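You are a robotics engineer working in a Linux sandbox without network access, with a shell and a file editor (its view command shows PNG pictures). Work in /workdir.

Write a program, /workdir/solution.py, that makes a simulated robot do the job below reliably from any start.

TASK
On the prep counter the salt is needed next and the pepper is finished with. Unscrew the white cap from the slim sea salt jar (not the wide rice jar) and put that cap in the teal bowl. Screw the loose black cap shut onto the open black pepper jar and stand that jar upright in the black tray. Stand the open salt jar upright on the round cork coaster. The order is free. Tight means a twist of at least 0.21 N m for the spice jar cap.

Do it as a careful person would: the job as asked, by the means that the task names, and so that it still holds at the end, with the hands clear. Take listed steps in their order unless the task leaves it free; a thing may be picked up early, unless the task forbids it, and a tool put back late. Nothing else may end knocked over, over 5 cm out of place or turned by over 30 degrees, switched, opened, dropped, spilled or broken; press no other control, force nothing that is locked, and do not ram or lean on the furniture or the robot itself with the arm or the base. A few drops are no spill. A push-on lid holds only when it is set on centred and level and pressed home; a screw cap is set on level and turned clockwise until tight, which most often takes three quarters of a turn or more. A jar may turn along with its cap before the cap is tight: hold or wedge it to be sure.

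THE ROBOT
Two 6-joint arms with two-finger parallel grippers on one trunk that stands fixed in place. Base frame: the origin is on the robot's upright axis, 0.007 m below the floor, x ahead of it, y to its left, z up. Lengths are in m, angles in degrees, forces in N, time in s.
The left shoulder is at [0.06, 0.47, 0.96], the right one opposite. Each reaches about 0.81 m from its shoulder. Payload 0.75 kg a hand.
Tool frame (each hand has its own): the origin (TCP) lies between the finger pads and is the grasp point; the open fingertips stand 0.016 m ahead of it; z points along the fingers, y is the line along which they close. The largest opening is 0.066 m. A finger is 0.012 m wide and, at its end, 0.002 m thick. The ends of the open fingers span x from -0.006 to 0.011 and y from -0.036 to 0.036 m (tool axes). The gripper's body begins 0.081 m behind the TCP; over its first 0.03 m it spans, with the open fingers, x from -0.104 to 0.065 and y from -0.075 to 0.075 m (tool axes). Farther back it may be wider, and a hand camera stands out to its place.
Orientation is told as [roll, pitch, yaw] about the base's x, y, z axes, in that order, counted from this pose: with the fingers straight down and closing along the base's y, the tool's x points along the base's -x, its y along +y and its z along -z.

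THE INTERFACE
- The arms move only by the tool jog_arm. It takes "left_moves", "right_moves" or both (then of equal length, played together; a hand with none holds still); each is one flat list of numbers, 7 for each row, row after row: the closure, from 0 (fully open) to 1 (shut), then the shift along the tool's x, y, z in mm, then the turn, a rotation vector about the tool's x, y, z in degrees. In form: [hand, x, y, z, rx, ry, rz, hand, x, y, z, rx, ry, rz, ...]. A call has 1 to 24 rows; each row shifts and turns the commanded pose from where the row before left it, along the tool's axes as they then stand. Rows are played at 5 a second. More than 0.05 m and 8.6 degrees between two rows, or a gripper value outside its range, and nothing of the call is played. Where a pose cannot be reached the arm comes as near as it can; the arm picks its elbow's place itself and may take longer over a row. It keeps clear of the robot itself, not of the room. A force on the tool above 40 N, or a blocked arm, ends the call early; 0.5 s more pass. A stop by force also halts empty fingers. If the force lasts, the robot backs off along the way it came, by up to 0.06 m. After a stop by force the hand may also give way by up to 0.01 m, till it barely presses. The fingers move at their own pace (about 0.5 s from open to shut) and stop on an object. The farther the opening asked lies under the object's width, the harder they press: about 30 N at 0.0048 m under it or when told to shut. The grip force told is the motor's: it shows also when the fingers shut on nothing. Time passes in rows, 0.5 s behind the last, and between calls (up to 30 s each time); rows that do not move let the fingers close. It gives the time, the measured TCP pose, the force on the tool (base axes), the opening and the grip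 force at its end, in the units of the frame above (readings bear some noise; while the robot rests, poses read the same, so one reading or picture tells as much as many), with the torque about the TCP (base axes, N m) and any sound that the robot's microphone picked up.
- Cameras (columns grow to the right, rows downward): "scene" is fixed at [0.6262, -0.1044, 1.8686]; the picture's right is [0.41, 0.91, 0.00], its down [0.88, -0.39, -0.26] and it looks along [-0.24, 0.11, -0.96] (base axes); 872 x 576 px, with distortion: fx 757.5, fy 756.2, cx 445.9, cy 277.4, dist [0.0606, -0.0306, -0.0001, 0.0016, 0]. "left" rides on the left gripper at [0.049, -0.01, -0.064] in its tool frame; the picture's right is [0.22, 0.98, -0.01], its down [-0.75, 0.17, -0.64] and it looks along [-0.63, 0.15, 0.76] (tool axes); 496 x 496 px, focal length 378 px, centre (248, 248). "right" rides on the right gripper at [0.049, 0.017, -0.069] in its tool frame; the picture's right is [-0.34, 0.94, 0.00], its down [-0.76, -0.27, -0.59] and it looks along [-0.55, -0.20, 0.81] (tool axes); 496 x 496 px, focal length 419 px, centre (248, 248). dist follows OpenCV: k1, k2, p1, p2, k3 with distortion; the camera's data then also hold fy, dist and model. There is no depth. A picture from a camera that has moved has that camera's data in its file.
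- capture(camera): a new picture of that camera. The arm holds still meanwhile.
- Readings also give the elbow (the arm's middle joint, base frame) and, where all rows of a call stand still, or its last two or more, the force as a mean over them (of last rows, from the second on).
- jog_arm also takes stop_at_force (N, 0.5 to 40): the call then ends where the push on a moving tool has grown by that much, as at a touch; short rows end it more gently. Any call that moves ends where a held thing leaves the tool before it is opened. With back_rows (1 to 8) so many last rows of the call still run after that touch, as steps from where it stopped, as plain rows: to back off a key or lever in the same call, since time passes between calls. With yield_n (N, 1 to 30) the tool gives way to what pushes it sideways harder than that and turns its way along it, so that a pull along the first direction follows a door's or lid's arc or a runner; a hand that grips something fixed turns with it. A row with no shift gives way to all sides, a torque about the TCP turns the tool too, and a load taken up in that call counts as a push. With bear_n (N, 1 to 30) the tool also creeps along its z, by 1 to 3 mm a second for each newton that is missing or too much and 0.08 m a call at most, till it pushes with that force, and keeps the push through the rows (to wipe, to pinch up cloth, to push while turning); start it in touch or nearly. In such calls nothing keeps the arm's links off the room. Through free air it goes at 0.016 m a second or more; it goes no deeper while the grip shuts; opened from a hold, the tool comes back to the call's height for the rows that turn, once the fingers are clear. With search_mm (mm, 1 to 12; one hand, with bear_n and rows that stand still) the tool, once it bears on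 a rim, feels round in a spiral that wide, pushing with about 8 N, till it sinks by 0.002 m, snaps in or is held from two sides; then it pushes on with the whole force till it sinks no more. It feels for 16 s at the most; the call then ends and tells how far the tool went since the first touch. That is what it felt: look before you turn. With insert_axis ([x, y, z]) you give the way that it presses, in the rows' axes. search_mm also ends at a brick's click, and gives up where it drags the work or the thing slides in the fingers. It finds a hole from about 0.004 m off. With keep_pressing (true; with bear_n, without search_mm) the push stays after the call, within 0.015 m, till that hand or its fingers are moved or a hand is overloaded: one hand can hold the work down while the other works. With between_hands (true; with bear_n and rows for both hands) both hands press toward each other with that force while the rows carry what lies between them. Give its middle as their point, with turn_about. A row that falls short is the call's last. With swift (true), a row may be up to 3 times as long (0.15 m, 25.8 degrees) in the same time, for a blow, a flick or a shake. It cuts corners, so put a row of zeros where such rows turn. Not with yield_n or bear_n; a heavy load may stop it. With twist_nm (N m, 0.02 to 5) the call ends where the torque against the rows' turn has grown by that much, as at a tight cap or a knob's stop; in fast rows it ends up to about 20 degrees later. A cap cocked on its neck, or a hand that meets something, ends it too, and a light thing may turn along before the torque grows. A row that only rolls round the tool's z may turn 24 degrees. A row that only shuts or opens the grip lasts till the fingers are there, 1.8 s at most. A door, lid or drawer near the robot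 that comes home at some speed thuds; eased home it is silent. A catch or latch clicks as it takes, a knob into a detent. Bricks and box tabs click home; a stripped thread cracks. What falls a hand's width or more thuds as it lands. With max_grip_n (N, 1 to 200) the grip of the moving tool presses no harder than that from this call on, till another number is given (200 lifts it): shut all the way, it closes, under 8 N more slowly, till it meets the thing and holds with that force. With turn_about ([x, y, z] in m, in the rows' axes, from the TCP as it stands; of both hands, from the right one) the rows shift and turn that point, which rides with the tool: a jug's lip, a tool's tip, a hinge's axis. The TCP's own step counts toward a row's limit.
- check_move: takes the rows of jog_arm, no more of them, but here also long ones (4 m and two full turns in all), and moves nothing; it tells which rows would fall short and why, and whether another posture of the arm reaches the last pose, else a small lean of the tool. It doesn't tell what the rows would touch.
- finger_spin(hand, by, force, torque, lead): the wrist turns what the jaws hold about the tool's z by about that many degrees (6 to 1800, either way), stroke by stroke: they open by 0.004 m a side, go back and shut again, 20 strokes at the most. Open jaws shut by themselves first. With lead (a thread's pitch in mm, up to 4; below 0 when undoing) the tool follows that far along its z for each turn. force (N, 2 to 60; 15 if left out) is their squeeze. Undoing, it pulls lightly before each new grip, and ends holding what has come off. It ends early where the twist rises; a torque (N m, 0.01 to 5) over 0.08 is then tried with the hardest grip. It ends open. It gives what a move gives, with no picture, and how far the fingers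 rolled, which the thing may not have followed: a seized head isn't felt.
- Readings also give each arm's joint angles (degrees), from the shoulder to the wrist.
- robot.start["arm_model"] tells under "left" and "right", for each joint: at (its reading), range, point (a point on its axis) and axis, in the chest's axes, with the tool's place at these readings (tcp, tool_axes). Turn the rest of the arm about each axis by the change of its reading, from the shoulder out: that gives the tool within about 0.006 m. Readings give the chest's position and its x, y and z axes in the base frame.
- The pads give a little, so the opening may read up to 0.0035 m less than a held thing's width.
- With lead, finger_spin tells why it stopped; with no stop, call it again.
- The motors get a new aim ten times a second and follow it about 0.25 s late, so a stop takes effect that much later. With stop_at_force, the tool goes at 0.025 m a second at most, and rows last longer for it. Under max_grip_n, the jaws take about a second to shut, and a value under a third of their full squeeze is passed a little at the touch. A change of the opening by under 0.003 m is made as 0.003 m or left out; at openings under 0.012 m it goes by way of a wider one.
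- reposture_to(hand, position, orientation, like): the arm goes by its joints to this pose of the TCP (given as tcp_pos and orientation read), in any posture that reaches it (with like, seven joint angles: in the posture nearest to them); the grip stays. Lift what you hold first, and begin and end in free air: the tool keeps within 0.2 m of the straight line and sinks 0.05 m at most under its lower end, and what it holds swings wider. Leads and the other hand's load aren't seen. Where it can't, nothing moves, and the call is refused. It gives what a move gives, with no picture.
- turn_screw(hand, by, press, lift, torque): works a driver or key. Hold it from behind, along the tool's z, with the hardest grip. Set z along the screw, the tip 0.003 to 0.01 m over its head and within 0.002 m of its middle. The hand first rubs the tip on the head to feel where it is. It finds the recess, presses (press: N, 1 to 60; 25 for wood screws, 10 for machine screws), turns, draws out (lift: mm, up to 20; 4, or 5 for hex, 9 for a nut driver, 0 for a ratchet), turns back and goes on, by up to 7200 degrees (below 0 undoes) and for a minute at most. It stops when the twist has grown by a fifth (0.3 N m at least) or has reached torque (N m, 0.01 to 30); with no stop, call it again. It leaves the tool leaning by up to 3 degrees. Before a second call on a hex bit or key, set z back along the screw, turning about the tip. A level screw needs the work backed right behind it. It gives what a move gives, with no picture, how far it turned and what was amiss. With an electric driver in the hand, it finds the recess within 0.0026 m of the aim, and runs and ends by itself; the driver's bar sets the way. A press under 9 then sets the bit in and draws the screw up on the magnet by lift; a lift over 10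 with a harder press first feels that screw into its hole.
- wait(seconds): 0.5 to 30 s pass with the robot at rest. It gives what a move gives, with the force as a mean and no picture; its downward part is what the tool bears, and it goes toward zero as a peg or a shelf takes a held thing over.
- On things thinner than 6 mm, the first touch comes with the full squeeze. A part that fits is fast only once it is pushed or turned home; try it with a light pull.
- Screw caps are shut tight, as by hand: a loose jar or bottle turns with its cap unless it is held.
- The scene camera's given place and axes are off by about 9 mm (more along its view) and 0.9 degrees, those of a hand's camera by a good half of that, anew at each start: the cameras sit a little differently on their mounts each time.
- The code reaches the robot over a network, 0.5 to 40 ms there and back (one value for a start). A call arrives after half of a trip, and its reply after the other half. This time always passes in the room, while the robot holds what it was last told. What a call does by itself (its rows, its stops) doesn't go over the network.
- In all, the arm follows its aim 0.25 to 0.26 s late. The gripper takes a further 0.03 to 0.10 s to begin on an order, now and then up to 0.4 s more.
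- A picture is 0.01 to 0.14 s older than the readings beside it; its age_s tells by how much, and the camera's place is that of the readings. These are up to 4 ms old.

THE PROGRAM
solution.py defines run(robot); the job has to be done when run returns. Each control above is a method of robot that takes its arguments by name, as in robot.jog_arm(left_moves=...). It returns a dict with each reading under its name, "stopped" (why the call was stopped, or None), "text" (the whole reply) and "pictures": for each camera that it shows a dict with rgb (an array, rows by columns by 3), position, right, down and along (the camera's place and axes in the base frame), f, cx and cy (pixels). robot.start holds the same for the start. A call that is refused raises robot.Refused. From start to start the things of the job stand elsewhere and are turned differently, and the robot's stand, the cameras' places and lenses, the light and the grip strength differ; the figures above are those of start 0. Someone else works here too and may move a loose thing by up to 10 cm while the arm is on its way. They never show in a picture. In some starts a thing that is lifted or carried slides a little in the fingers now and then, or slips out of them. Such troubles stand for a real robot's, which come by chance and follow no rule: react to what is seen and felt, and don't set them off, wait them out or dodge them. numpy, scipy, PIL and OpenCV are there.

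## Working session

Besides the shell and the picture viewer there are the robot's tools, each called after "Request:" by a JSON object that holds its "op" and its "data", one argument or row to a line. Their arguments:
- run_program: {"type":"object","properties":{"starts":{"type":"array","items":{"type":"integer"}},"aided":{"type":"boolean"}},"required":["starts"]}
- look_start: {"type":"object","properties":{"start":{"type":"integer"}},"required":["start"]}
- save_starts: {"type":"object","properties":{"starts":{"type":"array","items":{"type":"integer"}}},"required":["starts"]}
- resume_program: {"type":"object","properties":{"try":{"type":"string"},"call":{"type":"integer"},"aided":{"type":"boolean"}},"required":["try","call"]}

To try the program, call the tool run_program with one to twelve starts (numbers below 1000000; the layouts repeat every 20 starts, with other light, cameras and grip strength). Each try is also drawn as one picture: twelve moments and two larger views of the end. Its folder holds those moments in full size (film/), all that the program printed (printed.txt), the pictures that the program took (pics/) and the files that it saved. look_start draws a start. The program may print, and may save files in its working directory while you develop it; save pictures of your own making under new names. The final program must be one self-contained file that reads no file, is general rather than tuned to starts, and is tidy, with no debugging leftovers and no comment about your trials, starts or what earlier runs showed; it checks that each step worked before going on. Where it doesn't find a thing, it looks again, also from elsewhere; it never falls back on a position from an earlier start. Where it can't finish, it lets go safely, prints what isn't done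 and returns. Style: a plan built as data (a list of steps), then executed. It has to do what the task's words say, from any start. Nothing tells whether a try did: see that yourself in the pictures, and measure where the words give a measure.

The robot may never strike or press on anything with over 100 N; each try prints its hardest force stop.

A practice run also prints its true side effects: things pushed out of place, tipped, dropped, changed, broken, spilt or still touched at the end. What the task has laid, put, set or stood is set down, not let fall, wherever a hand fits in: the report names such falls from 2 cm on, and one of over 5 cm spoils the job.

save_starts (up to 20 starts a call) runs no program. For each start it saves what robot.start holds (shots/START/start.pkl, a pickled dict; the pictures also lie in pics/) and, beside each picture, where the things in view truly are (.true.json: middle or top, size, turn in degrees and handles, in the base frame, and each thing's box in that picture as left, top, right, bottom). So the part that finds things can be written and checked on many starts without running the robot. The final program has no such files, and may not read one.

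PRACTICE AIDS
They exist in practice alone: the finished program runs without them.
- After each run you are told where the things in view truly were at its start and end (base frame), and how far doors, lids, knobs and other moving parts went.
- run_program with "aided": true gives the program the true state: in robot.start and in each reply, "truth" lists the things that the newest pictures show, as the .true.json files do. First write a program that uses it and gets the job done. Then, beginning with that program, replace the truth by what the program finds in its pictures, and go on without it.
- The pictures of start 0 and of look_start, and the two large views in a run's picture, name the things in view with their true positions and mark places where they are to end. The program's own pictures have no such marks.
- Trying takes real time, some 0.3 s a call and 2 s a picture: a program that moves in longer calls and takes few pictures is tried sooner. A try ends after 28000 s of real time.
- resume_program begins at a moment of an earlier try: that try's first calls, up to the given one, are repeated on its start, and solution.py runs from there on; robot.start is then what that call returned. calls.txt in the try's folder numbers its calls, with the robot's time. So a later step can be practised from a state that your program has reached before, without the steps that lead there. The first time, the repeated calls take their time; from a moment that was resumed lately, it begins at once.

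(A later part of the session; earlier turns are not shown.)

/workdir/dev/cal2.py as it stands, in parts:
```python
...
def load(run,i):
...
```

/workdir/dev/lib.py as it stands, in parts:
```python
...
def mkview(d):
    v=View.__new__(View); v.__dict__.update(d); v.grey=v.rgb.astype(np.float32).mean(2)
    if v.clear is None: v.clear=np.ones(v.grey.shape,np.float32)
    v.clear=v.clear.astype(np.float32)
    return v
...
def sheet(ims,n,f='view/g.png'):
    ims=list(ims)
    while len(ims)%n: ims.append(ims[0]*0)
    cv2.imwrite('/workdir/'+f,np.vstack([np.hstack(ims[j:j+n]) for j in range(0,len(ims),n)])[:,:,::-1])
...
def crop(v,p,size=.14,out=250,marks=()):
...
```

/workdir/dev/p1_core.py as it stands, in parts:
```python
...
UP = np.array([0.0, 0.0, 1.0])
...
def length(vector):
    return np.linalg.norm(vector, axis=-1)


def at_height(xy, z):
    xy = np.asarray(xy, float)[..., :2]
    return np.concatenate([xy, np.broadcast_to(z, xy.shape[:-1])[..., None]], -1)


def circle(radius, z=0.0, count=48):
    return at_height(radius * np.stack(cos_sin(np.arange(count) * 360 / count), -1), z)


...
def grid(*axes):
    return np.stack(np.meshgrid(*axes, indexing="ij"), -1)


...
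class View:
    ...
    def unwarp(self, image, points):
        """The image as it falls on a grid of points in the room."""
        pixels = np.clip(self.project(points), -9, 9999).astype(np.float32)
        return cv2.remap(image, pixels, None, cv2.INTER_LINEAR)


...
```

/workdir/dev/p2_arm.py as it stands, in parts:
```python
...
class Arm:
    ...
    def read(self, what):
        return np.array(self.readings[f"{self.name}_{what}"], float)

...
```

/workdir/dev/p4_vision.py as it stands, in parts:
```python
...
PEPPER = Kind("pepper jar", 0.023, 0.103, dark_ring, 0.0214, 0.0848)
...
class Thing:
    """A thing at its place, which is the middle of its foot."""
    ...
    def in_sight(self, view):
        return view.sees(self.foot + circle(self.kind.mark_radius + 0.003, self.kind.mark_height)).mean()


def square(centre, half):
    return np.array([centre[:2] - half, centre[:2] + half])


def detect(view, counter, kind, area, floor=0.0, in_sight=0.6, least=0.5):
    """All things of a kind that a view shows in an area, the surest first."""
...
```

```bash
cd /workdir && cat dev/p4_vision.py dev/x_common.py dev/tdet.py dev/lib.py dev/show.py
```

```text
# ---------------------------------------------------------------- finding things

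def mean_seen(values):
    """The mean of those samples that are in sight."""
    seen = np.isfinite(values)
    return np.where(seen, values, 0).sum(0) / np.maximum(seen.sum(0), 1)


class Probe:
    """Reads a view all round each cell of a level grid.

    Brightness and colour are logarithms, and zero for the counter's lighter speckles.
    """
    MID_COUNTER = grid(np.arange(0.34, 0.58, 0.004), np.arange(-0.45, 0.45, 0.004))

    def __init__(self, view, counter, height, area, cell, border):
        self.cell, self.pad = cell, int(border / cell) + 2
        plane = grid(*[np.arange(low - self.pad * cell, high + self.pad * cell, cell)
                       for low, high in zip(*area)])
        self.cells = plane[self.pad:-self.pad, self.pad:-self.pad]
        shown = at_height(self.MID_COUNTER, counter)
        colours = view.unwarp(view.rgb, shown)[view.sees(shown)]
        if len(colours) < 200:
            colours = view.rgb[view.clear > 0.5]
        colours = colours[np.argsort(colours.sum(1))[len(colours) // 3:]]
        points = at_height(plane, counter + height)
        flat = (view.unwarp(view.rgb, points) + np.float32(4)) / np.float32(np.median(colours, 0) + 4)
        flat[~view.sees(points)] = np.nan
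        self.light = np.log(flat.mean(2))
        self.red = np.log(flat[..., 0] / flat[..., 1])
        self.yellow = np.log(flat[..., 1] / flat[..., 2])
        self.in_sight = 1.0         # the share of the last reading's samples that were in sight

    def at(self, layer, offsets):
        rows, columns = self.cells.shape[:2]
        corners = np.round(offsets[:, :2] / self.cell).astype(int) + self.pad
        values = np.stack([layer[i:i + rows, j:j + columns] for i, j in corners])
        self.in_sight = np.isfinite(values).mean(0)
        return values

    def rings(self, layer, *radii, count=24):
        return self.at(layer, np.concatenate([circle(radius, count=count) for radius in radii]))

    def disc(self, radius):
        """A disc's brightness, unevenness and greyness, and all round how much brighter it is outside."""
        tint = np.hypot(*[mean_seen(self.rings(layer, 0.6 * radius)) for layer in (self.red, self.yellow)])
        inner = self.rings(self.light, 0.25 * radius, 0.5 * radius, 0.75 * radius, count=16)
        level = mean_seen(inner)
        edge = -self.rings(self.light, radius - 0.0022) + self.rings(self.light, radius + 0.003)
        return level, mean_seen(abs(inner - level)), ramp(tint, 0.3, 0.18), edge

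    def patch(self, layer, radius):
        """How well a disc is filled with a colour that ends at its edge."""
        inner = mean_seen(self.rings(layer, 0.5 * radius, radius - 0.003))
        return inner * (1 - mean_seen(self.rings(layer, radius + 0.005)))


def white_disc(probe, radius):
    level, uneven, grey, edge = probe.disc(radius)
    return ramp(level, -0.3, 0.05) * ramp(uneven, 0.06, 0.02) * grey * mean_seen(ramp(edge, -0.02, -0.14))


def white_ring(probe, radius):
    ring = probe.rings(probe.light, radius - 0.0018)
    _, uneven, grey, edge = probe.disc(radius)
    return (mean_seen(ramp(ring, -0.1, 0.15)) * ramp(uneven, 0.015, 0.04) * grey
            * mean_seen(ramp(edge, -0.03, -0.25)))


def black_disc(probe, radius):
    level, uneven, grey, edge = probe.disc(radius)
    return ramp(level, 0.0, -0.2) * ramp(uneven, 0.09, 0.03) * grey * mean_seen(ramp(abs(edge), 0.04, 0.25))


def dark_ring(probe, radius):
    ring = probe.rings(probe.light, radius - 0.0018)
    _, uneven, grey, edge = probe.disc(radius)
    return (mean_seen(ramp(ring, -0.1, -0.35)) * ramp(uneven, 0.035, 0.075) * grey
            * mean_seen(ramp(edge, 0.03, 0.35)))


def coloured_disc(probe, radius):
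    return probe.patch(ramp(abs(probe.red) - 0.4 * abs(probe.yellow), 0.0, 0.08) * ramp(abs(probe.red), 0.1, 0.2),
                       radius)


def cork_disc(probe, radius):
    return probe.patch(ramp(probe.yellow, 0.07, 0.14) * ramp(abs(probe.red - 0.3 * probe.yellow), 0.14, 0.06),
                       radius)


def teal_rim(probe, radius):
    inner = mean_seen(ramp(probe.rings(probe.light, 0.6 * radius, 0.75 * radius), -0.7, -0.3))
    rim = np.fmin.reduce([probe.rings(probe.red, radius + step) for step in np.arange(-0.003, 0.0031, 0.001)])
    return inner * mean_seen(ramp(rim, -0.05, -0.16))


def tray_outline(inset, yaw):
    """Points along the tray's sides, drawn in by `inset`."""
    along, across = np.linspace(-0.055, 0.055, 7), np.linspace(-0.035, 0.035, 5)
    half = np.r_[np.c_[along, np.full(7, TRAY.radius - inset)],
                 np.c_[np.full(5, TRAY.radius + TRAY.oblong - inset), across]]
    return at_height(np.r_[half, -half], 0) @ about_z(yaw).T


def black_oblong(probe, yaw):
    inner = probe.at(probe.light, tray_outline(0.005, yaw))
    edge = probe.at(probe.light, tray_outline(-0.004, yaw)) - inner
    return mean_seen(ramp(inner, -0.35, -0.6) * ramp(edge, 0.15, 0.6))


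@dataclass(frozen=True)
class Kind:
    """What a thing measures, and the mark by which it is known."""
    name: str
    radius: float
    height: float
    mark: object
    mark_radius: float
    mark_height: float
    floor: float = 0.0      # how high things stand that are put in or on it
    oblong: float = 0.0     # by how much half of its length exceeds half of its width


SALT = Kind("salt jar", 0.021, 0.096, white_disc, 0.0191, 0.096)
OPEN_SALT = Kind("open salt jar", 0.021, 0.093, white_ring, 0.0198, 0.076)
WHITE_CAP = Kind("white cap", 0.0195, 0.016, white_disc, 0.0191, 0.016)
PEPPER = Kind("pepper jar", 0.023, 0.103, dark_ring, 0.0214, 0.0848)
SHUT_PEPPER = Kind("shut pepper jar", 0.023, 0.106, black_disc, 0.0208, 0.106)
BLACK_CAP = Kind("black cap", 0.021, 0.018, black_disc, 0.0208, 0.018)
COASTER = Kind("coaster", 0.05, 0.007, cork_disc, 0.048, 0.007, floor=0.007)
BOWL = Kind("bowl", 0.063, 0.054, teal_rim, 0.061, 0.053, floor=0.006)
TRAY = Kind("tray", 0.055, 0.03, black_oblong, 0.07, 0.028, floor=0.004, oblong=0.02)
BYSTANDERS = (Kind("rice jar", 0.047, 0.114, white_disc, 0.0463, 0.113),
              Kind("lentil jar", 0.047, 0.114, coloured_disc, 0.0463, 0.113),
              Kind("other spice jar", 0.023, 0.106, coloured_disc, 0.0208, 0.106))
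CAPS = WHITE_CAP, BLACK_CAP


@dataclass(frozen=True, eq=False)
class Thing:
    """A thing at its place, which is the middle of its foot."""
    kind: Kind
    foot: np.ndarray
    yaw: float = 0.0
    score: float = 1.0

    def beside(self, points):
        """How far points lie outside its outline, seen from above."""
        if not self.kind.oblong:
            return length(points[..., :2] - self.foot[:2]) - self.kind.radius
        corner = 0.015
        over = abs((points - self.foot) @ about_z(self.yaw))[..., :2] - [self.kind.oblong, 0] - self.kind.radius + corner
        return length(np.maximum(over, 0)) + np.minimum(over.max(-1), 0) - corner

    def gap(self, points):
        """How far points are from it; of a bowl or tray only the wall counts."""
        beside = self.beside(points)
        if self.kind in (BOWL, TRAY):
            beside = abs(beside + 0.002) - 0.002
        return np.maximum(beside, points[..., 2] - self.foot[2] - self.kind.height)

    def hull(self):
        return self.foot + np.r_[circle(self.kind.radius), circle(self.kind.radius, self.kind.height)]

    def in_sight(self, view):
        return view.sees(self.foot + circle(self.kind.mark_radius + 0.003, self.kind.mark_height)).mean()


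def square(centre, half):
    return np.array([centre[:2] - half, centre[:2] + half])


def detect(view, counter, kind, area, floor=0.0, in_sight=0.6, least=0.5):
    """All things of a kind that a view shows in an area, the surest first."""
    probe = Probe(view, counter, floor + kind.mark_height, area,
                  0.0015 if kind.radius < 0.05 else 0.002, 1.2 * kind.mark_radius + 0.005)
    if kind.oblong:
        turned = np.stack([kind.mark(probe, yaw) * (probe.in_sight >= in_sight) for yaw in range(0, 180, 5)])
        scores, yaws = turned.max(0), 5.0 * turned.argmax(0)
    else:
        scores = kind.mark(probe, kind.mark_radius) * (probe.in_sight >= in_sight)
        yaws = np.zeros_like(scores)
    things = []
    while scores.max() > least and len(things) < 5:
        best = np.unravel_index(scores.argmax(), scores.shape)
        distance = length(probe.cells - probe.cells[best])
        weights = np.maximum(scores - 0.85 * scores[best], 0) * (distance < 0.008)
        centre = (probe.cells * weights[..., None]).sum((0, 1)) / weights.sum()
        things.append(Thing(kind, at_height(centre, counter + floor), yaws[best], scores[best]))
        scores[distance < 1.5 * kind.radius] = 0
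    return things


def speckledness(view, counter, area, cell):
    """From 0 to 1 for each cell of an area, how much it looks like bare counter; NaN out of sight."""
    probe = Probe(view, counter, 0.0, area, cell, 0.02)
    light = np.nan_to_num(probe.light)
    grain = ndimage.median_filter(abs(cv2.GaussianBlur(light, (0, 0), 0.7) - cv2.medianBlur(light, 5)), 5)
    plain = ramp(np.hypot(probe.red, probe.yellow), 0.18, 0.12) * ramp(probe.light, -1.0, -0.7)
    bare = plain * ramp(grain / np.median(grain[plain > 0.5]), 0.35, 0.7)
    return probe.at(bare, np.zeros((1, 2)))[0]


def front_edge(view, counter):
    """The counter's front edge, as its x at y = 0 and its slope."""
    area, cell = np.array([[0.12, -0.5], [0.5, 0.5]]), 0.002
    bare = speckledness(view, counter, area, cell)
    rise = ndimage.convolve1d(bare, np.r_[np.ones(10), -np.ones(10)], axis=0)
    lines, y = lattice(np.arange(0.22, 0.4, cell), np.arange(-0.16, 0.16, 0.005)), np.arange(-0.49, 0.49, 0.004)
    cells = (np.stack(np.broadcast_arrays(lines[:, :1] + lines[:, 1:] * y, y), -1) - area[0]) / cell
    return lines[sample(np.nan_to_num(rise), cells[..., ::-1]).sum(1).argmax()]


def mark_edges(kind, towards):
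    """Points of a mark's edges, from its middle, and for each the way to its brighter side.

    The camera lies `towards`.
    """
    outward = circle(1.0, count=72)
    points = kind.mark_radius * outward
    facing = outward @ towards > kind.mark_radius
    if kind.mark is dark_ring:
        return np.r_[points, 0.82 * points], np.r_[outward, -outward]
    if kind.mark is black_disc:
        return points - BLACK_CAP.height * facing[:, None] * UP, outward
    return points[~facing], -outward[~facing]


def measure(views, kind, foot, search=0.01, rise=0.003):
    """Where a thing's foot is, from the edges of its mark in close views; None if they do not fit.

    It is sought up to `search` to each side of `foot` and up to `rise` above and below it.
    """
    images = [np.sqrt(cv2.GaussianBlur(view.grey, (0, 0), 1)) for view in views]
    sideways = np.arange(-search, search + 1e-6, 0.001)
    centres = foot + kind.mark_height * UP + lattice(sideways, sideways, np.arange(-rise, rise + 1e-6, 0.0015))
    contrast = np.zeros(len(centres))
    for view, image in zip(views, images):
        points, brighter = mark_edges(kind, view.position - foot)
        light, dark = [view.project(centres[:, None] + points + side * brighter) for side in (0.001, -0.001)]
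        contrast += (np.clip(sample(image, light) - sample(image, dark), -1.5, 1.5) * sample(view.clear, light)).sum(1)
    start = centres[contrast.argmax()]
    spread = np.array([0.004, 0.004, 0.002, 0.005])     # of the place, and of the size as a share
    values = np.zeros(4)
    for reach in (0.002, 0.001):
        matches, expected = [], 0
        for view, image in zip(views, images):
            centre = start + values[:3]
            points, brighter = mark_edges(kind, view.position - centre)
            where = centre + points * (1 + values[3])
            pixels = view.project(where)
            normals = (view.project(where + 1e-4 * np.cross(UP, brighter)) - pixels)[:, ::-1] * [-1, 1]
            normals /= length(normals)[:, None]
            scale = view.lens[0, 0] / length(view.position - centre)
            found, step = strongest_edges(image, pixels, normals, reach * scale)
            good = view.sees(where) & (step > 0.15)
            expected += view.sees(where).sum()
            matches.append((view, points[good], found[good], normals[good] / (0.0002 * scale)))

        def errors(trial):
            misses = [((view.project(start + trial[:3] + points * (1 + trial[3])) - found) * normals).sum(1)
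                      for view, points, found, normals in matches]
            return np.r_[trial / spread, soften(np.concatenate(misses))]

        values = least_squares(errors, values, x_scale=spread).x
    agreeing = (abs(errors(values)[4:]) < 1.4).sum()
    trace("measure", kind.name, (start + values[:3] - kind.mark_height * UP - foot) * 1000, values[3] * 1000, agreeing, expected)
    return start + values[:3] - kind.mark_height * UP if agreeing >= max(15, 0.4 * expected) else None


import pickle
np.set_printoptions(precision=2,suppress=True,linewidth=200)
class Exp:
    def __init__(s,robot):
        for n in('right','left'):
            if n not in robot.start['pictures']: robot.start['pictures'][n]=robot.capture(camera=n)['pictures'][n]
        s.robot=robot; s.truth=[]; s.rd=dict(robot.start); s.R,s.L=s.arms=[Arm(robot,n,s.rd) for n in('right','left')]; s.log=[]
    def park(s,a): a.swing(Pose(np.array([.3,a.shoulder[1],1.15])))
    def calib(s):
        for a in s.arms: s.park(a)
        pic=s.robot.capture(camera='scene')['pictures']['scene']
        c=s.cal=Calibration(View(pic),s.arms)
        for a in s.arms:
            for x,y,z,dip,roll in c.STATIONS:
                a.swing(Pose(np.array([x,-a.side*y,z]),dip,a.side*roll)); a.play([a.aim])
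                c.add(a,View(s.robot.capture(camera=a.name)['pictures'][a.name]))
            s.park(a)
        c.solve(); s.z=c.counter
        print('CAL',(c.counter,[x.tolist() for x in c.scene_frame],[(a.offsets.tolist(),a.mount_error.tolist(),a.shift.tolist()) for a in s.arms])); print(np.array([length(x.errors(c.scene_frame,c.counter)[:6]) for x in c.sightings]))
    def look(s,a,tag=''):
        n=a.name if a else 'scene'
        r=s.robot.capture(camera=n); v=View(r['pictures'][n]); s.truth=r.get('truth')
        v.position,v.axes=a.camera_frame((v.position,v.axes),a.joints()) if a else s.cal.scene_frame
        for b in [a] if a else s.arms:
            for q in b.solids()[:2 if b is a else None]: v.hide(q)
        s.log.append(dict(tag=tag,cam=n,counter=s.z,view=dict(v.__dict__,grey=None,clear=v.clear>0),truth=s.truth,frames={b.name:b.frame() for b in s.arms},widths={b.name:b.read('width') for b in s.arms}))
        return v
    def get(s,size,near=None):
        l=[t for t in s.rd['truth']+s.truth if 'size' in t and len(t['size'])==3 and abs(t['size'][0]-size[0])<.0011 and abs(t['size'][2]-size[1])<.0011]
        if near is not None: l.sort(key=lambda t:round(length(np.array(t['centre'][:2])-near[:2]),1))
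        return l[0] if l else None
    def say(s,a,tag=''):
        p,R=a.frame(); print(tag,a.name,s.rd['t'],'err',(p-a.goal.position)*1000,turn_vector(R@a.axes_at(a.goal).T).round(1),'F',a.read('ft_force'),'T',a.read('torque'),'w',a.read('width')*1000,a.read('gripper_force'),a.stopped)
    def tell(s,*ts):
        print('    ',[(t['centre'],t['yaw'],t['tilt']) for t in ts if t])
    def relay(s,a,src,dst,dip=50,h=.055,dz=0):
        g=Pose(at_height(src,s.z+h),dip); a.swing(a.above(g,.1)); s.look(None,'hoverjar')
        a.descend(g); s.say(a,'at'); a.set_opening(0); s.say(a,'grip'); s.look(a,'gripjar')
        d=Pose(at_height(dst,s.z+h+dz),dip)
        a.glide(g.raised(.03+dz)); s.say(a,'lift'); a.glide(d.raised(.03)); s.say(a,'over'); s.look(a,'carryjar'); s.look(None,'carryjar'); print(a.descend(d.raised(.004),.012),(a.goal.position-d.position)*1000); s.say(a)
        a.set_opening(.066); s.say(a,'open'); a.glide(a.above(d,.1))
    def hold(s,a,xy,dip=12):
        cam=a.mount[0]; c,sn=cos_sin(dip); h=(cam[0]+.018)*c-(.017-cam[2])*sn+.006; print('hold h',h,cam,a.mount_error)
        g=Pose(at_height(np.array(xy[:2])-.004*np.array(cos_sin(a.bearing(xy))),s.z+h),dip)
        a.swing(g.raised(.13)); s.say(a,'swung'); s.look(None,'hoverhold'); a.descend(g); s.say(a,'hold'); s.look(a,'hold'); a.set_opening(0); s.say(a,'held'); s.look(a,'held')
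    def usecal(s,CAL):
        class c: scene_frame=[np.array(x) for x in CAL[1]]
        s.cal=c; s.z=CAL[0]
        for a,q in zip(s.arms,CAL[2]): a.offsets,a.mount_error,a.shift=map(np.array,q)
    def fine(s,kind,p,views):
        p=at_height(p,s.z); d=[detect(v,s.z,kind,np.array([p[:2]-.015,p[:2]+.015]),least=.05,in_sight=.3) for v in views]; print([((k[0].position-p)*1000,k[0].score) for k in d if k])
        q=np.mean([k[0].position for k in d if k and k[0].score>.4] or [p],0)
        for v in views: measure([v],kind,q)
        m=measure(views,kind,q); return q if m is None else m
CAL11=(np.float64(0.8994412950668794), [[0.7154180247719836, -0.08509342579439402, 2.349221612448927], [[0.20471650264403257, 0.9604712471955787, -0.18864288180518612], [0.9787976995185239, -0.19953526770505736, 0.04626813546185348], [0.006798305850809078, -0.19411506961707203, -0.9809552093674403]]], [([0.8317193843475608, -0.17939158043452877, -0.7336497987427797, 0.21944396628634869, -1.6464896053920708, -0.7876198156936567], [-0.0006561970929079339, 0.003967808136863799, 0.0007577238585821822, -0.13213276461916518, -0.30270893101523366, -0.2995587151015278], [-0.00858996342148048, -0.005021279788979001, -0.0007114300703574795]), ([1.4400930681736432, -0.3159981834838971, -0.10901040948020545, -2.8115795840996576, 4.243169590505299, -2.7611880223519223], [0.002169089725193742, 0.0012227968105382942, -0.0038710176328557713, 0.01620460975700738, 0.08917006266543606, 0.014448382695473992], [0.004224085287184004, 0.0004807812830780561, 0.00030568784127239844])])
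PJ,PC,SJ,SC=(.046,.103),(.042,.018),(.042,.093),(.039,.016)
exec(open('dev/lib.py').read())
from multiprocessing import Pool
S=[(mkview(d),z,T) for d,z,T in pickle.load(open('dev/scenes.pkl','rb'))]
KS=((SALT,0),(PEPPER,3),(BLACK_CAP,6),(COASTER,5),(BOWL,2),(TRAY,4)); AREA=np.array([[0.26, -0.52], [0.82, 0.46]])
def one(i):
    v,z,T=S[i]; out=[]; e=front_edge(v,z); by=[]
    for k in BYSTANDERS:
        P=[p for p in detect(v,z,k,AREA,least=.3,in_sight=.4)]
        tr=[t for t in T[7:] if t['name']=={'rice jar':'rice jar lid','lentil jar':'lentil jar lid'}.get(k.name,'spice jar cap')]
        by.append(([max([p.score for p in P if length(p.foot[:2]-t['centre'][:2])<.015]+[0]) for t in tr],max([p.score for p in P if min([length(p.foot[:2]-t['centre'][:2]) for t in tr]+[1])>.015 and p.foot[0]<.58]+[0])))
        for p in P:
            if p.score>.6: v.hide(p.hull())
    for k,j in KS:
        P=[p for p in detect(v,z,k,AREA,least=.1) if p.foot[0]>e[0]+e[1]*p.foot[1]+.01]; d=[length(p.foot[:2]-T[j]['centre'][:2]) for p in P]
        t=Thing(k,at_height(T[j]['centre'],z)); f=max([(p.score,*p.foot[:2]) for p,q in zip(P,d) if q>=.015]+[(0,0,0)])
        out.append((t.in_sight(v),max([p.score for p,q in zip(P,d) if q<.015]+[0]),f[0],min(d+[.099])*1000,int(np.argmin([length(np.array(u['centre'][:2])-f[1:]) if 'centre' in u else 9 for u in T]))))
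        if k.radius<.03: v.hide(t.hull())
    return out,e,by
t0=time.time(); R=Pool(2).map(one,range(len(S))); print(time.time()-t0)
O=np.array([r[0] for r in R])
for n,(k,j) in enumerate(KS):
    ok=np.where(O[:,n,0]>.7)[0]; q=O[ok,n]
    print(k.name,len(ok),'low',[(int(ok[i]),round(float(q[i,1]),2)) for i in np.argsort(q[:,1])[:4]],'false',[(int(ok[i]),round(float(q[i,2]),2),S[ok[i]][2][int(q[i,4])]['name'][:6]+str(int(q[i,4]))) for i in np.argsort(-q[:,2])[:4]],'margin %.2f'%(q[:,1]-q[:,2]).min(),'err',np.sort(q[:,3])[[len(q)//2,-2,-1]])
for n,k in enumerate(BYSTANDERS): print(k.name,np.sort(sum([r[2][n][0] for r in R],[]))[:8],np.sort([r[2][n][1] for r in R])[-4:])
E=np.array([r[1] for r in R]); np.set_printoptions(precision=3); print(E[:20].T); print((E[20:40]-E[:20]).T); pickle.dump(E,open('dev/edges.pkl','wb'))
import glob,pickle,json,sys,time
for _f in sorted(glob.glob('/workdir/dev/p[0-9]_*.py')): exec(compile(open(_f).read(),_f,'exec'))
np.set_printoptions(precision=2,suppress=True,linewidth=200)
def mkview(d):
    v=View.__new__(View); v.__dict__.update(d); v.grey=v.rgb.astype(np.float32).mean(2)
    if v.clear is None: v.clear=np.ones(v.grey.shape,np.float32)
    v.clear=v.clear.astype(np.float32)
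    return v
def draw(im,v,P,col=(255,0,0),k=1):
    for u in v.project(P).reshape(-1,2):
        if abs(u).max()<3000: cv2.circle(im,(int(((u[0]+.5)*k-.5)*16),int(((u[1]+.5)*k-.5)*16)),14,col,-1,cv2.LINE_AA,4)
def sheet(ims,n,f='view/g.png'):
    ims=list(ims)
    while len(ims)%n: ims.append(ims[0]*0)
    cv2.imwrite('/workdir/'+f,np.vstack([np.hstack(ims[j:j+n]) for j in range(0,len(ims),n)])[:,:,::-1])
def logview(e):
    v=mkview(e['view'])
    if e['cam']!='scene' and e['view']['clear'] is None:
        p,R=e['frames'][e['cam']]
        for s in finger_solids(e['widths'][e['cam']]): v.hide(p+s@R.T)
    return v
def crop(v,p,size=.14,out=250,marks=()):
    u=v.project(p); s=v.lens[0,0]/length(v.position-p); k=out/(size*s)
    im=v.rgb.copy(); im[v.clear<.5,2]=np.maximum(im[v.clear<.5,2],90)
    im=cv2.warpAffine(im,np.array([[k,0,out/2-k*u[0]],[0,k,out/2-k*u[1]]]),(out,out),flags=cv2.INTER_CUBIC)
    for P,col in marks:
        for q in (v.project(P).reshape(-1,2)-u)*k+out/2:
            if abs(q).max()<2000: cv2.circle(im,(int(q[0]*16),int(q[1]*16)),12,col,-1,cv2.LINE_AA,4)
    return im
exec(open('dev/lib.py').read())
L=pickle.load(open(sys.argv[1]+'/log.pkl','rb')); idx=[int(a) for a in sys.argv[2:]] or range(len(L)); ims=[]
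for i in idx:
    e=L[i]; v=mkview(e['view']); im=v.rgb
    if e['cam']=='scene': im=np.ascontiguousarray(v.unwarp(v.rgb,at_height(grid(np.arange(.2,.8,.0015),np.arange(-.35,.25,.0015)),e['counter'])))
    im=cv2.resize(im,(372,372),interpolation=cv2.INTER_AREA); cv2.putText(im,f"{i} {e['cam']} {e['tag']}",(2,14),0,.5,(255,255,0)); ims.append(im)
sheet(ims,4)
```

```bash
cd /workdir && cat dev/x10.py dev/x11.py dev/x12.py dev/x13.py | head -250; ls runs
```

```text
def run(robot):
    s=Exp(robot); R,L=s.arms
    try:
        s.usecal(CAL11)
        off=np.array([-.005,.0,0]); C=np.array([.418,-.079,.907])+off; W=np.array([.385,-.165,.949])+off; W2=at_height(W,s.z); mid=107.4
        def inhand(v):
            p,A=R.frame(); m=measure([v],BLACK_CAP,p-.019*UP); print('inhand',None if m is None else A.T@(m-p)*1000)
        def pickcap(C,roll):
            R.swing(Pose(at_height(C,s.z+.13),90,roll-180)); R.descend(Pose(at_height(C,s.z+.075),90,roll-180)); V=[]
            for r in(roll-180,roll): R.roll_to(r); V.append(s.look(R,'hovercap'))
            C2=s.fine(BLACK_CAP,C,V); print('cap',(C2-C)*1000)
            g=Pose(at_height(C2,s.z+.019),90,roll); R.set_opening(.056); R.descend(g); s.say(R,'atcap'); s.look(R,'atcap'); R.set_opening(0); s.say(R,'grip')
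            p,A=R.frame(); grip=A.T@(C2-p); print('by readings',grip*1000); inhand(s.look(R,'gripcap')); s.tell(s.get(PC,C))
            R.glide(g.raised(.13)); return grip
        pickcap(C,155); C=np.array([.42,-.33,0]); d=Pose(at_height(C,s.z+.019),90,90); R.glide(d.raised(.13)); print(R.descend(d.raised(.003),.012),R.goal.position-d.position); R.set_opening(.056); R.glide(d.raised(.13))
        s.hold(L,W2)
        R.swing(Pose(at_height(W-.05*at_height(cos_sin(R.bearing(W)),0),s.z+.19),90,mid+50)); R.glide(Pose(at_height(W2,s.z+.18),90,mid+50)); R.descend(Pose(at_height(W2,s.z+.135),90,mid+50)); V=[]
        for r in(mid+50,mid-220,mid-130,mid-40):
            R.roll_to(r); V.append(s.look(R,'ring'))
        W2=s.fine(PEPPER,W2,V); print('ring',(W2-W)*1000); s.tell(s.get(PJ,W)); print('holder sees'); measure([s.look(L,'ring')],PEPPER,W2)
        R.glide(R.goal.raised(.03)); grip=pickcap(C,90)
        g=Pose(at_height(W2,s.z+.110),90,mid-40); g=Pose(g.position-R.axes_at(g)@(grip*[1,0,0]),90,mid-40); print('G',g.position.tolist()); R.glide(g.raised(.055))
        for d in((0,0),(1.5,0),(-1.5,0),(0,1.5),(0,-1.5),(0,0)):
            R.glide(R.goal.raised(g.position[2]+.055-R.goal.position[2]),pace=.005)
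            q=Pose(g.position+at_height(d,0)/1000,90,mid-40)
            print('TRY',d,R.descend(q.raised(.016),.022),(R.frame()[0]-g.position)*1000); s.look(L,'in'); inhand(s.look(R,'in')); s.tell(s.get(PJ,W),s.get(PC,W))
    finally:
        pickle.dump(s.log,open('log.pkl','wb')); print(' '*3000)
def run(robot):
    s=Exp(robot); R,L=s.arms
    try:
        s.usecal(CAL11); R.goal=R.pose(); L.goal=L.pose(); R.opening=L.opening=0
        off=np.array([-.004,.0,0]); W=np.array([.385,-.165,.949])+off; mid=107.4; TR=np.array([.382,.187,.9])
        done=False
        for k in range(9):
            if k: R.set_opening(0)
            for j in range(1,9):
                R.roll_to(mid-40+10*j,5); lag=R.aim[5]-R.joints()[5]; print('   ',k,j,'lag %.1f'%lag,'Tz',R.read('torque')[2],'F',R.read('ft_force'),'z %.1f'%((R.frame()[0][2]-s.z)*1000),[(t['centre'][2],t['yaw'],t['tilt']) for t in (s.get(PJ,W),s.get(PC,W)) if t],s.rd['text'][s.rd['text'].find('sound'):][:60] if 'sound' in s.rd['text'] else '')
                if lag>2.2: done=True; break
            s.look(L,'screwed'); R.set_opening(.054); s.tell(s.get(PJ,W),s.get(PC,W))
            if done: break
            R.roll_to(mid-40)
        R.glide(R.goal.raised(.05)); s.look(R,'shut'); s.look(L,'shut'); s.park(R)
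        L.set_opening(.066); L.glide(L.goal.raised(.13)); s.look(None)
        W=np.array(s.get(PJ,W)['centre'])+off; g=Pose(at_height(W,s.z+.055),45); L.swing(g.raised(.1)); s.look(L,'hovershut'); L.descend(g); L.set_opening(0); s.say(L,'grip'); s.look(L,'gripshut')
        d=Pose(at_height(TR+off,s.z+.055),45); L.glide(g.raised(.06),d.raised(.06)); s.look(L,'overtray'); s.look(None,'overtray'); print('tray',L.descend(d.raised(.008),.016),L.goal.position-d.position); s.tell(s.get(PJ,TR))
        L.set_opening(.066); L.glide(d.raised(.1)); s.look(L,'placed'); s.park(L); s.look(None,'survey'); s.tell(s.get(PJ,TR))
        W=np.array([.375,.04,s.z]); v=s.look(None); S=detect(v,s.z,SALT)[0].position; B=detect(v,s.z,BOWL)[0].position; K=at_height(np.array([.536,-.111,0])+off,s.z)
        s.relay(R,S,W,32); s.park(R); W=detect(s.look(None,'survey'),s.z,SALT)[0].position
        s.hold(R,W); mid=L.bearing(W)-R.bearing(W); g=Pose(at_height(W,s.z+.099),90,mid+40)
        L.swing(Pose(at_height(W-.08*at_height(cos_sin(L.bearing(W)),0),s.z+.17),90,mid+40)); L.glide(g.raised(.045)); W=s.fine(SALT,W,[s.look(L,'hoversalt')]); g=Pose(at_height(W,s.z+.099),90,mid+40)
        L.set_opening(.052); L.descend(g)
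        for k in range(6):
            L.set_opening(0); L.roll_to(mid-40,10); s.say(L,'turned'); s.tell(s.get(SJ,W),s.get(SC,W))
            if k<5: L.set_opening(.05); L.roll_to(mid+40)
        L.glide(g.raised(.03),pace=.004); s.say(L,'lifted'); s.look(L,'lifted'); s.look(R,'lifted'); L.glide(Pose(at_height(W-.08*at_height(cos_sin(L.bearing(W)),0),s.z+.17),90,mid-40)); s.park(L); s.look(R,'opensalt'); s.look(None,'opensalt')
        dip=[d for d in range(85,20,-2) if L.reaches(Pose(at_height(B,s.z+.12),d+2))][0]; print('dip',dip)
        d=Pose(at_height(B,s.z+.04),dip); L.swing(d.raised(.08)); s.look(L,'overbowl'); s.look(None,'overbowl')
        print('bowl',L.descend(d.raised(.02),.05),L.goal.position-d.position); s.tell(s.get(SC))
        s.look(L,'inbowl'); s.look(None,'inbowl'); L.set_opening(.05); L.glide(d.raised(.08)); s.park(L); s.look(None,'bowl'); s.tell(s.get(SC))
        R.set_opening(.066); R.glide(R.goal.raised(.13)); s.park(R); s.look(None,'opensalt')
        L.swing(Pose(at_height(W-.05*at_height(cos_sin(L.bearing(W)),0),s.z+.17),90,0)); L.play([L.aim]); s.look(L,'opensalt'); L.glide(g.raised(.04)); s.look(L,'opensalt'); L.roll_to(60);  s.look(L,'opensalt'); L.glide(Pose(at_height(W-.05*at_height(cos_sin(L.bearing(W)),0),s.z+.17),90,60)); s.park(L)
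        s.relay(R,W,K,45,dz=.007); s.park(R); s.look(None,'end')
        for a,p in((R,K),(L,B),(L,TR)):
            a.swing(Pose(at_height(p-(.2 if p is B else .09)*at_height(cos_sin(a.bearing(p)),0),s.z+.18),80,0)); a.play([a.aim]); s.look(a,'end'); s.park(a)
    finally:
        pickle.dump(s.log,open('log.pkl','wb')); print(' '*3000)
def run(robot):
    s=Exp(robot); R,L=s.arms
    try:
        s.usecal(CAL11)
        off=np.array([-.004,.0,0]); W=np.array([.385,-.165,.949])+off; mid=107.4; TR=np.array([.382,.187,.9])
        W=np.array([.375,.04,s.z]); v=s.look(None); S=detect(v,s.z,SALT)[0].position; B=detect(v,s.z,BOWL)[0].position; K=at_height(np.array([.536,-.111,0])+off,s.z)
        s.relay(R,S,W,32); s.park(R); W=detect(s.look(None,'survey'),s.z,SALT)[0].position
        s.hold(R,W); mid=L.bearing(W)-R.bearing(W); g=Pose(at_height(W,s.z+.099),90,mid+40)
        L.swing(L.above(g,.08)); L.glide(L.above(g,.045)); W=s.fine(SALT,W,[s.look(L,'hoversalt')]); g=Pose(at_height(W,s.z+.099),90,mid+40)
        L.set_opening(.052); L.descend(g)
        for k in range(6):
            L.set_opening(0); L.roll_to(mid-40,10); s.say(L,'turned'); s.tell(s.get(SJ,W),s.get(SC,W))
            if k<5: L.set_opening(.05); L.roll_to(mid+40)
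        L.glide(L.above(g,.04),pace=.004); s.say(L,'lifted'); s.look(L,'lifted'); s.look(R,'lifted'); L.glide(Pose(at_height(W-.08*at_height(cos_sin(L.bearing(W)),0),s.z+.17),90,mid-40)); s.park(L); s.look(R,'opensalt'); s.look(None,'opensalt')
        dip=[d for d in range(85,20,-2) if L.stretch(Pose(at_height(B,s.z+.04),d))<.592][0]; print('dip',dip)
        d=Pose(at_height(B,s.z+.04),dip); L.swing(L.above(d,.12)); s.look(L,'overbowl'); s.look(None,'overbowl')
        print('bowl',L.descend(L.above(d,.015),.04),(L.goal.position-d.position)*1000); s.tell(s.get(SC))
        s.look(L,'inbowl'); s.look(None,'inbowl'); L.set_opening(.05); L.glide(L.above(d,.12)); s.park(L); s.look(None,'bowl'); s.tell(s.get(SC))
        R.set_opening(.066); R.glide(R.goal.raised(.13)); s.park(R); s.look(None,'opensalt')
        L.swing(Pose(at_height(W-.05*at_height(cos_sin(L.bearing(W)),0),s.z+.17),90,0)); L.play([L.aim]); s.look(L,'opensalt'); L.glide(L.above(g,.04)); s.look(L,'opensalt'); L.roll_to(60);  s.look(L,'opensalt'); L.glide(Pose(at_height(W-.05*at_height(cos_sin(L.bearing(W)),0),s.z+.17),90,60)); s.park(L)
        s.relay(R,W,K,45,dz=.007); s.park(R); s.look(None,'end')
        for a,p in((R,K),(L,B),(L,TR)):
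            a.swing(Pose(at_height(p-(.2 if p is B else .09)*at_height(cos_sin(a.bearing(p)),0),s.z+.18),80,0)); a.play([a.aim]); s.look(a,'end'); s.park(a)
    finally:
        pickle.dump(s.log,open('log.pkl','wb')); print(' '*3000)
def run(robot):
    s=Exp(robot); R,L=s.arms
    try:
        s.usecal(CAL11); L.goal=L.pose(); L.opening=R.opening=0; P=L.goal.position; out=at_height(cos_sin(L.bearing(P)),0); print(P,L.goal.dip)
        for off,dip in((0,45),(.01,42),(-.012,50)):
            d=Pose(at_height(P+off*out,s.z+.03),dip); L.rise(L.above(d,.04)); s.say(L,'rose'); print('OFF',off,dip,L.stretch(d))
            for k in range(40):
                L.step_down(d,.002); b=[t for t in s.rd['truth'] if t['name']=='bowl'][0]; c=s.get(SC)
                if L.frame()[0][2]-s.z<.05: print('H %.1f'%((L.frame()[0][2]-s.z)*1000),L.read('ft_force')[2],b['centre'],b['tilt'],c and c['centre'])
                if b['tilt']>0 or L.read('ft_force')[2]>11 or L.frame()[0][2]-s.z<.026: break
            s.look(L)
    finally:
        pickle.dump(s.log,open('log.pkl','wb')); print(' '*3000)
002_start0
003_start0
004_start0
004_start2
004_start8
005_start2
006_start11
007_start11
008_start11
009_start11
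009_start16
009_start6
010_start11
011_start11
012_start11
013_start11
014_start11
015_start11
016_start11
017_start11
018_start11
020_start11
021_start11
```

View /workdir/start0/pics/000_scene.png

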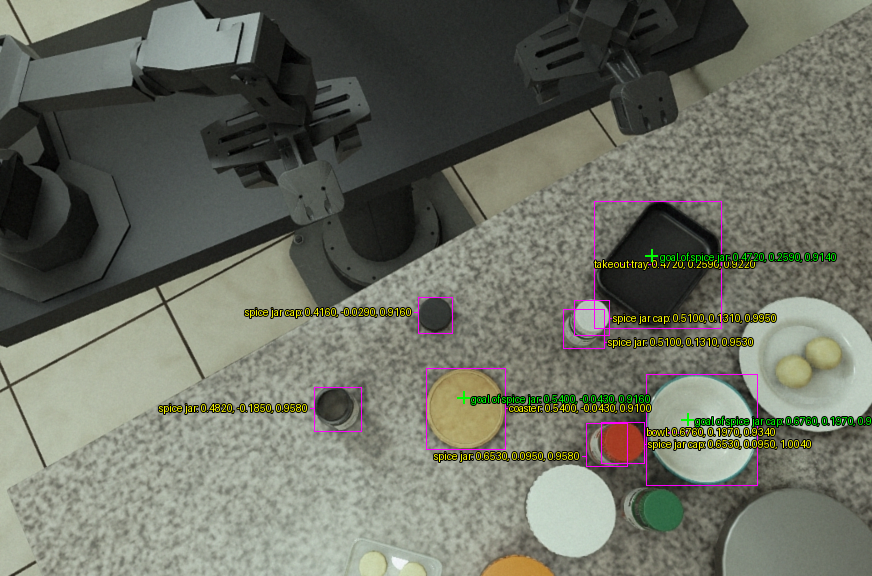

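```bash
cd /workdir && cat > dev/t.py <<'E'
exec(open('dev/lib.py').read())
S=[(mkview(d),z,T) for d,z,T in pickle.load(open('dev/scenes.pkl','rb'))]
ims=[]
for i in range(20):
    v,z,T=S[i]
    im=np.ascontiguousarray(v.unwarp(v.rgb,at_height(grid(np.arange(.2,.8,.003),np.arange(-.55,.5,.003)),z+.02)))
    cv2.putText(im,str(i),(2,14),0,.5,(255,255,0)); ims.append(im)
sheet(ims,4)
print(S[0][2])
E
python3 dev/t.py | cut -c1-2500
```

```text
[{'name': 'spice jar', 'centre': [0.51, 0.131, 0.953], 'size': [0.042, 0.042, 0.093], 'yaw': 100.0, 'tilt': 0, 'foot_top_z': [0.907, 1.0], 'box': [563, 309, 604, 348]}, {'name': 'spice jar cap', 'centre': [0.51, 0.131, 0.995], 'size': [0.039, 0.039, 0.016], 'yaw': 100.0, 'tilt': 0, 'foot_top_z': [0.987, 1.003], 'box': [574, 300, 609, 335]}, {'name': 'bowl', 'centre': [0.676, 0.197, 0.934], 'size': [0.127, 0.124, 0.055], 'yaw': -68.0, 'tilt': 0, 'foot_top_z': [0.907, 0.961], 'box': [646, 374, 757, 485]}, {'name': 'spice jar', 'centre': [0.482, -0.185, 0.958], 'size': [0.046, 0.046, 0.103], 'yaw': -142.0, 'tilt': 0, 'foot_top_z': [0.907, 1.01], 'box': [314, 387, 361, 431]}, {'name': 'takeout tray', 'centre': [0.472, 0.259, 0.922], 'size': [0.15, 0.11, 0.03], 'yaw': 117.0, 'tilt': 0, 'foot_top_z': [0.907, 0.937], 'box': [594, 201, 721, 328]}, {'name': 'coaster', 'centre': [0.54, -0.043, 0.91], 'size': [0.099, 0.099, 0.007], 'yaw': -91.0, 'tilt': 0, 'foot_top_z': [0.907, 0.913], 'box': [426, 368, 505, 449]}, {'name': 'spice jar cap', 'centre': [0.416, -0.029, 0.916], 'size': [0.042, 0.042, 0.018], 'yaw': -142.0, 'tilt': 0, 'foot_top_z': [0.907, 0.925], 'box': [418, 297, 452, 333]}, {'name': 'spice jar cap', 'centre': [0.653, 0.095, 1.004], 'size': [0.042, 0.042, 0.018], 'yaw': -83.0, 'tilt': 0, 'foot_top_z': [0.995, 1.013], 'box': [601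, 422, 644, 463]}, {'name': 'spice jar', 'centre': [0.653, 0.095, 0.958], 'size': [0.046, 0.046, 0.103], 'yaw': -83.0, 'tilt': 0, 'foot_top_z': [0.907, 1.01], 'box': [586, 423, 627, 466]}]
```

View /workdir/view/g.png

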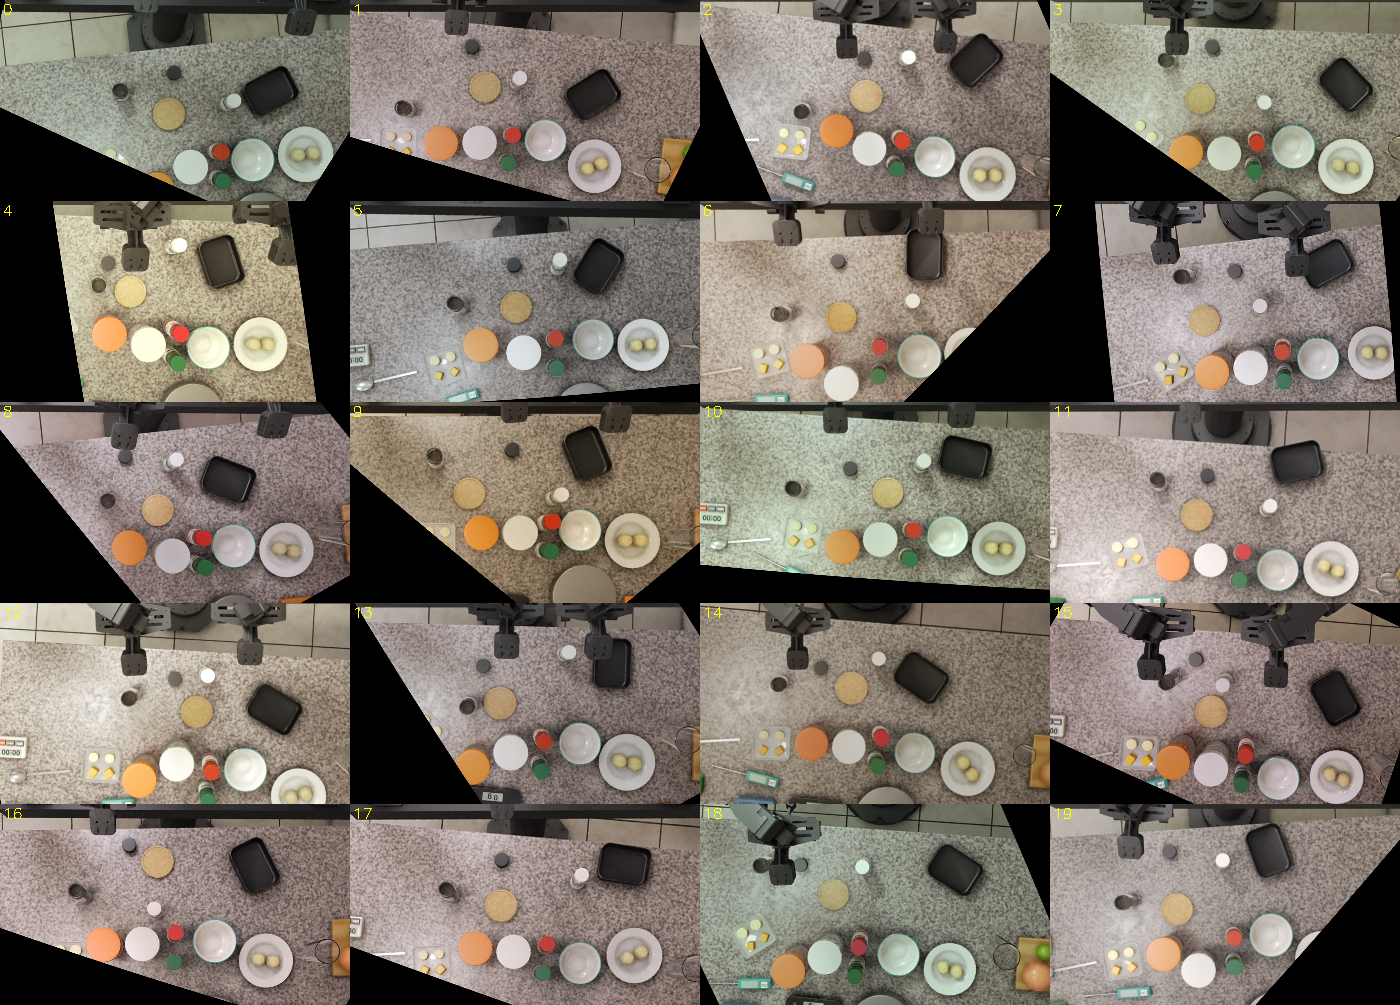

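```bash
cd /workdir && cat > dev/t.py <<'E'
exec(open('dev/lib.py').read())
S=[(mkview(d),z,T) for d,z,T in pickle.load(open('dev/scenes.pkl','rb'))]
R=[]
for i,(v,z,T) in enumerate(S):
    t=Thing(PEPPER,at_height(T[3]['centre'],z))
    if t.in_sight(v)<.7: continue
    P=detect(v,z,PEPPER,square(t.foot,.015),least=.1)
    to=(v.position-t.foot); tw=to[:2]/length(to[:2])
    e=(P[0].foot-t.foot)[:2] if P else np.array([.02,0])
    R.append((length(e),i,e@tw*1000,np.cross(tw,e)*1000,length(to[:2])/to[2],P[0].score if P else 0,crop(v,t.foot+.0848*UP,.1,170,[(t.foot+circle(.0214,.0848,16),(0,255,0))]+([(P[0].foot+circle(.0214,.0848,16),(255,0,0))] if P else []))))
R.sort(key=lambda r:-r[0])
print(np.array([r[1:6] for r in R]).T)
sheet([r[-1] for r in R[:12]],6)
E
python3 dev/t.py 2>&1 | grep -v Deprec
```

```text
  R.append((length(e),i,e@tw*1000,np.cross(tw,e)*1000,length(to[:2])/to[2],P[0].score if P else 0,crop(v,t.foot+.0848*UP,.1,170,[(t.foot+circle(.0214,.0848,16),(0,255,0))]+([(P[0].foot+circle(.0214,.0848,16),(255,0,0))] if P else []))))
[[31.   28.    6.   26.    1.    9.   17.   38.   39.   33.   22.    5.   24.   11.   29.   36.    7.   10.   16.    4.   35.   34.   12.   30.   19.   32.   25.   21.   27.   14.    2.   37.
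   0.   20.    8.   13.  ]
 [ 8.22  7.43  6.85  5.83  5.39  4.99  4.29  4.28  3.77  4.04  3.45  3.15  3.35  3.4   2.88  3.02  2.99  2.99  2.96 -1.78  2.73  2.56  2.66  2.41  2.45  2.14  1.98 -0.87  1.63  1.63  1.26 -1.11
   0.96  0.31 -0.73  0.1 ]
 [-0.94 -0.88 -0.62 -1.53  0.77  0.37 -1.38 -0.16 -1.52 -0.12 -1.14  1.77 -0.74 -0.06  0.96 -0.14 -0.4  -0.22  0.3  -2.27 -0.73 -0.95 -0.41 -0.85  0.56 -0.4   0.72 -1.61 -0.11 -0.03 -0.92 -1.01
   1.03  1.35  0.8  -0.88]
 [ 0.33  0.32  0.32  0.28  0.23  0.24  0.28  0.26  0.31  0.32  0.16  0.29  0.29  0.2   0.2   0.3   0.31  0.24  0.33  0.07  0.32  0.22  0.22  0.24  0.28  0.3   0.31  0.79  0.11  0.15  0.13  0.09
   0.17  0.12  0.05  0.15]
 [ 0.95  0.95  0.95  0.97  0.95  0.92  0.86  0.96  0.89  1.    0.96  0.91  0.93  0.92  1.    0.93  0.94  1.    0.89  0.92  0.98  0.92  1.    1.    0.85  0.93  0.87  0.71  1.    0.98  1.    0.97
   0.97  0.91  1.    1.  ]]
```

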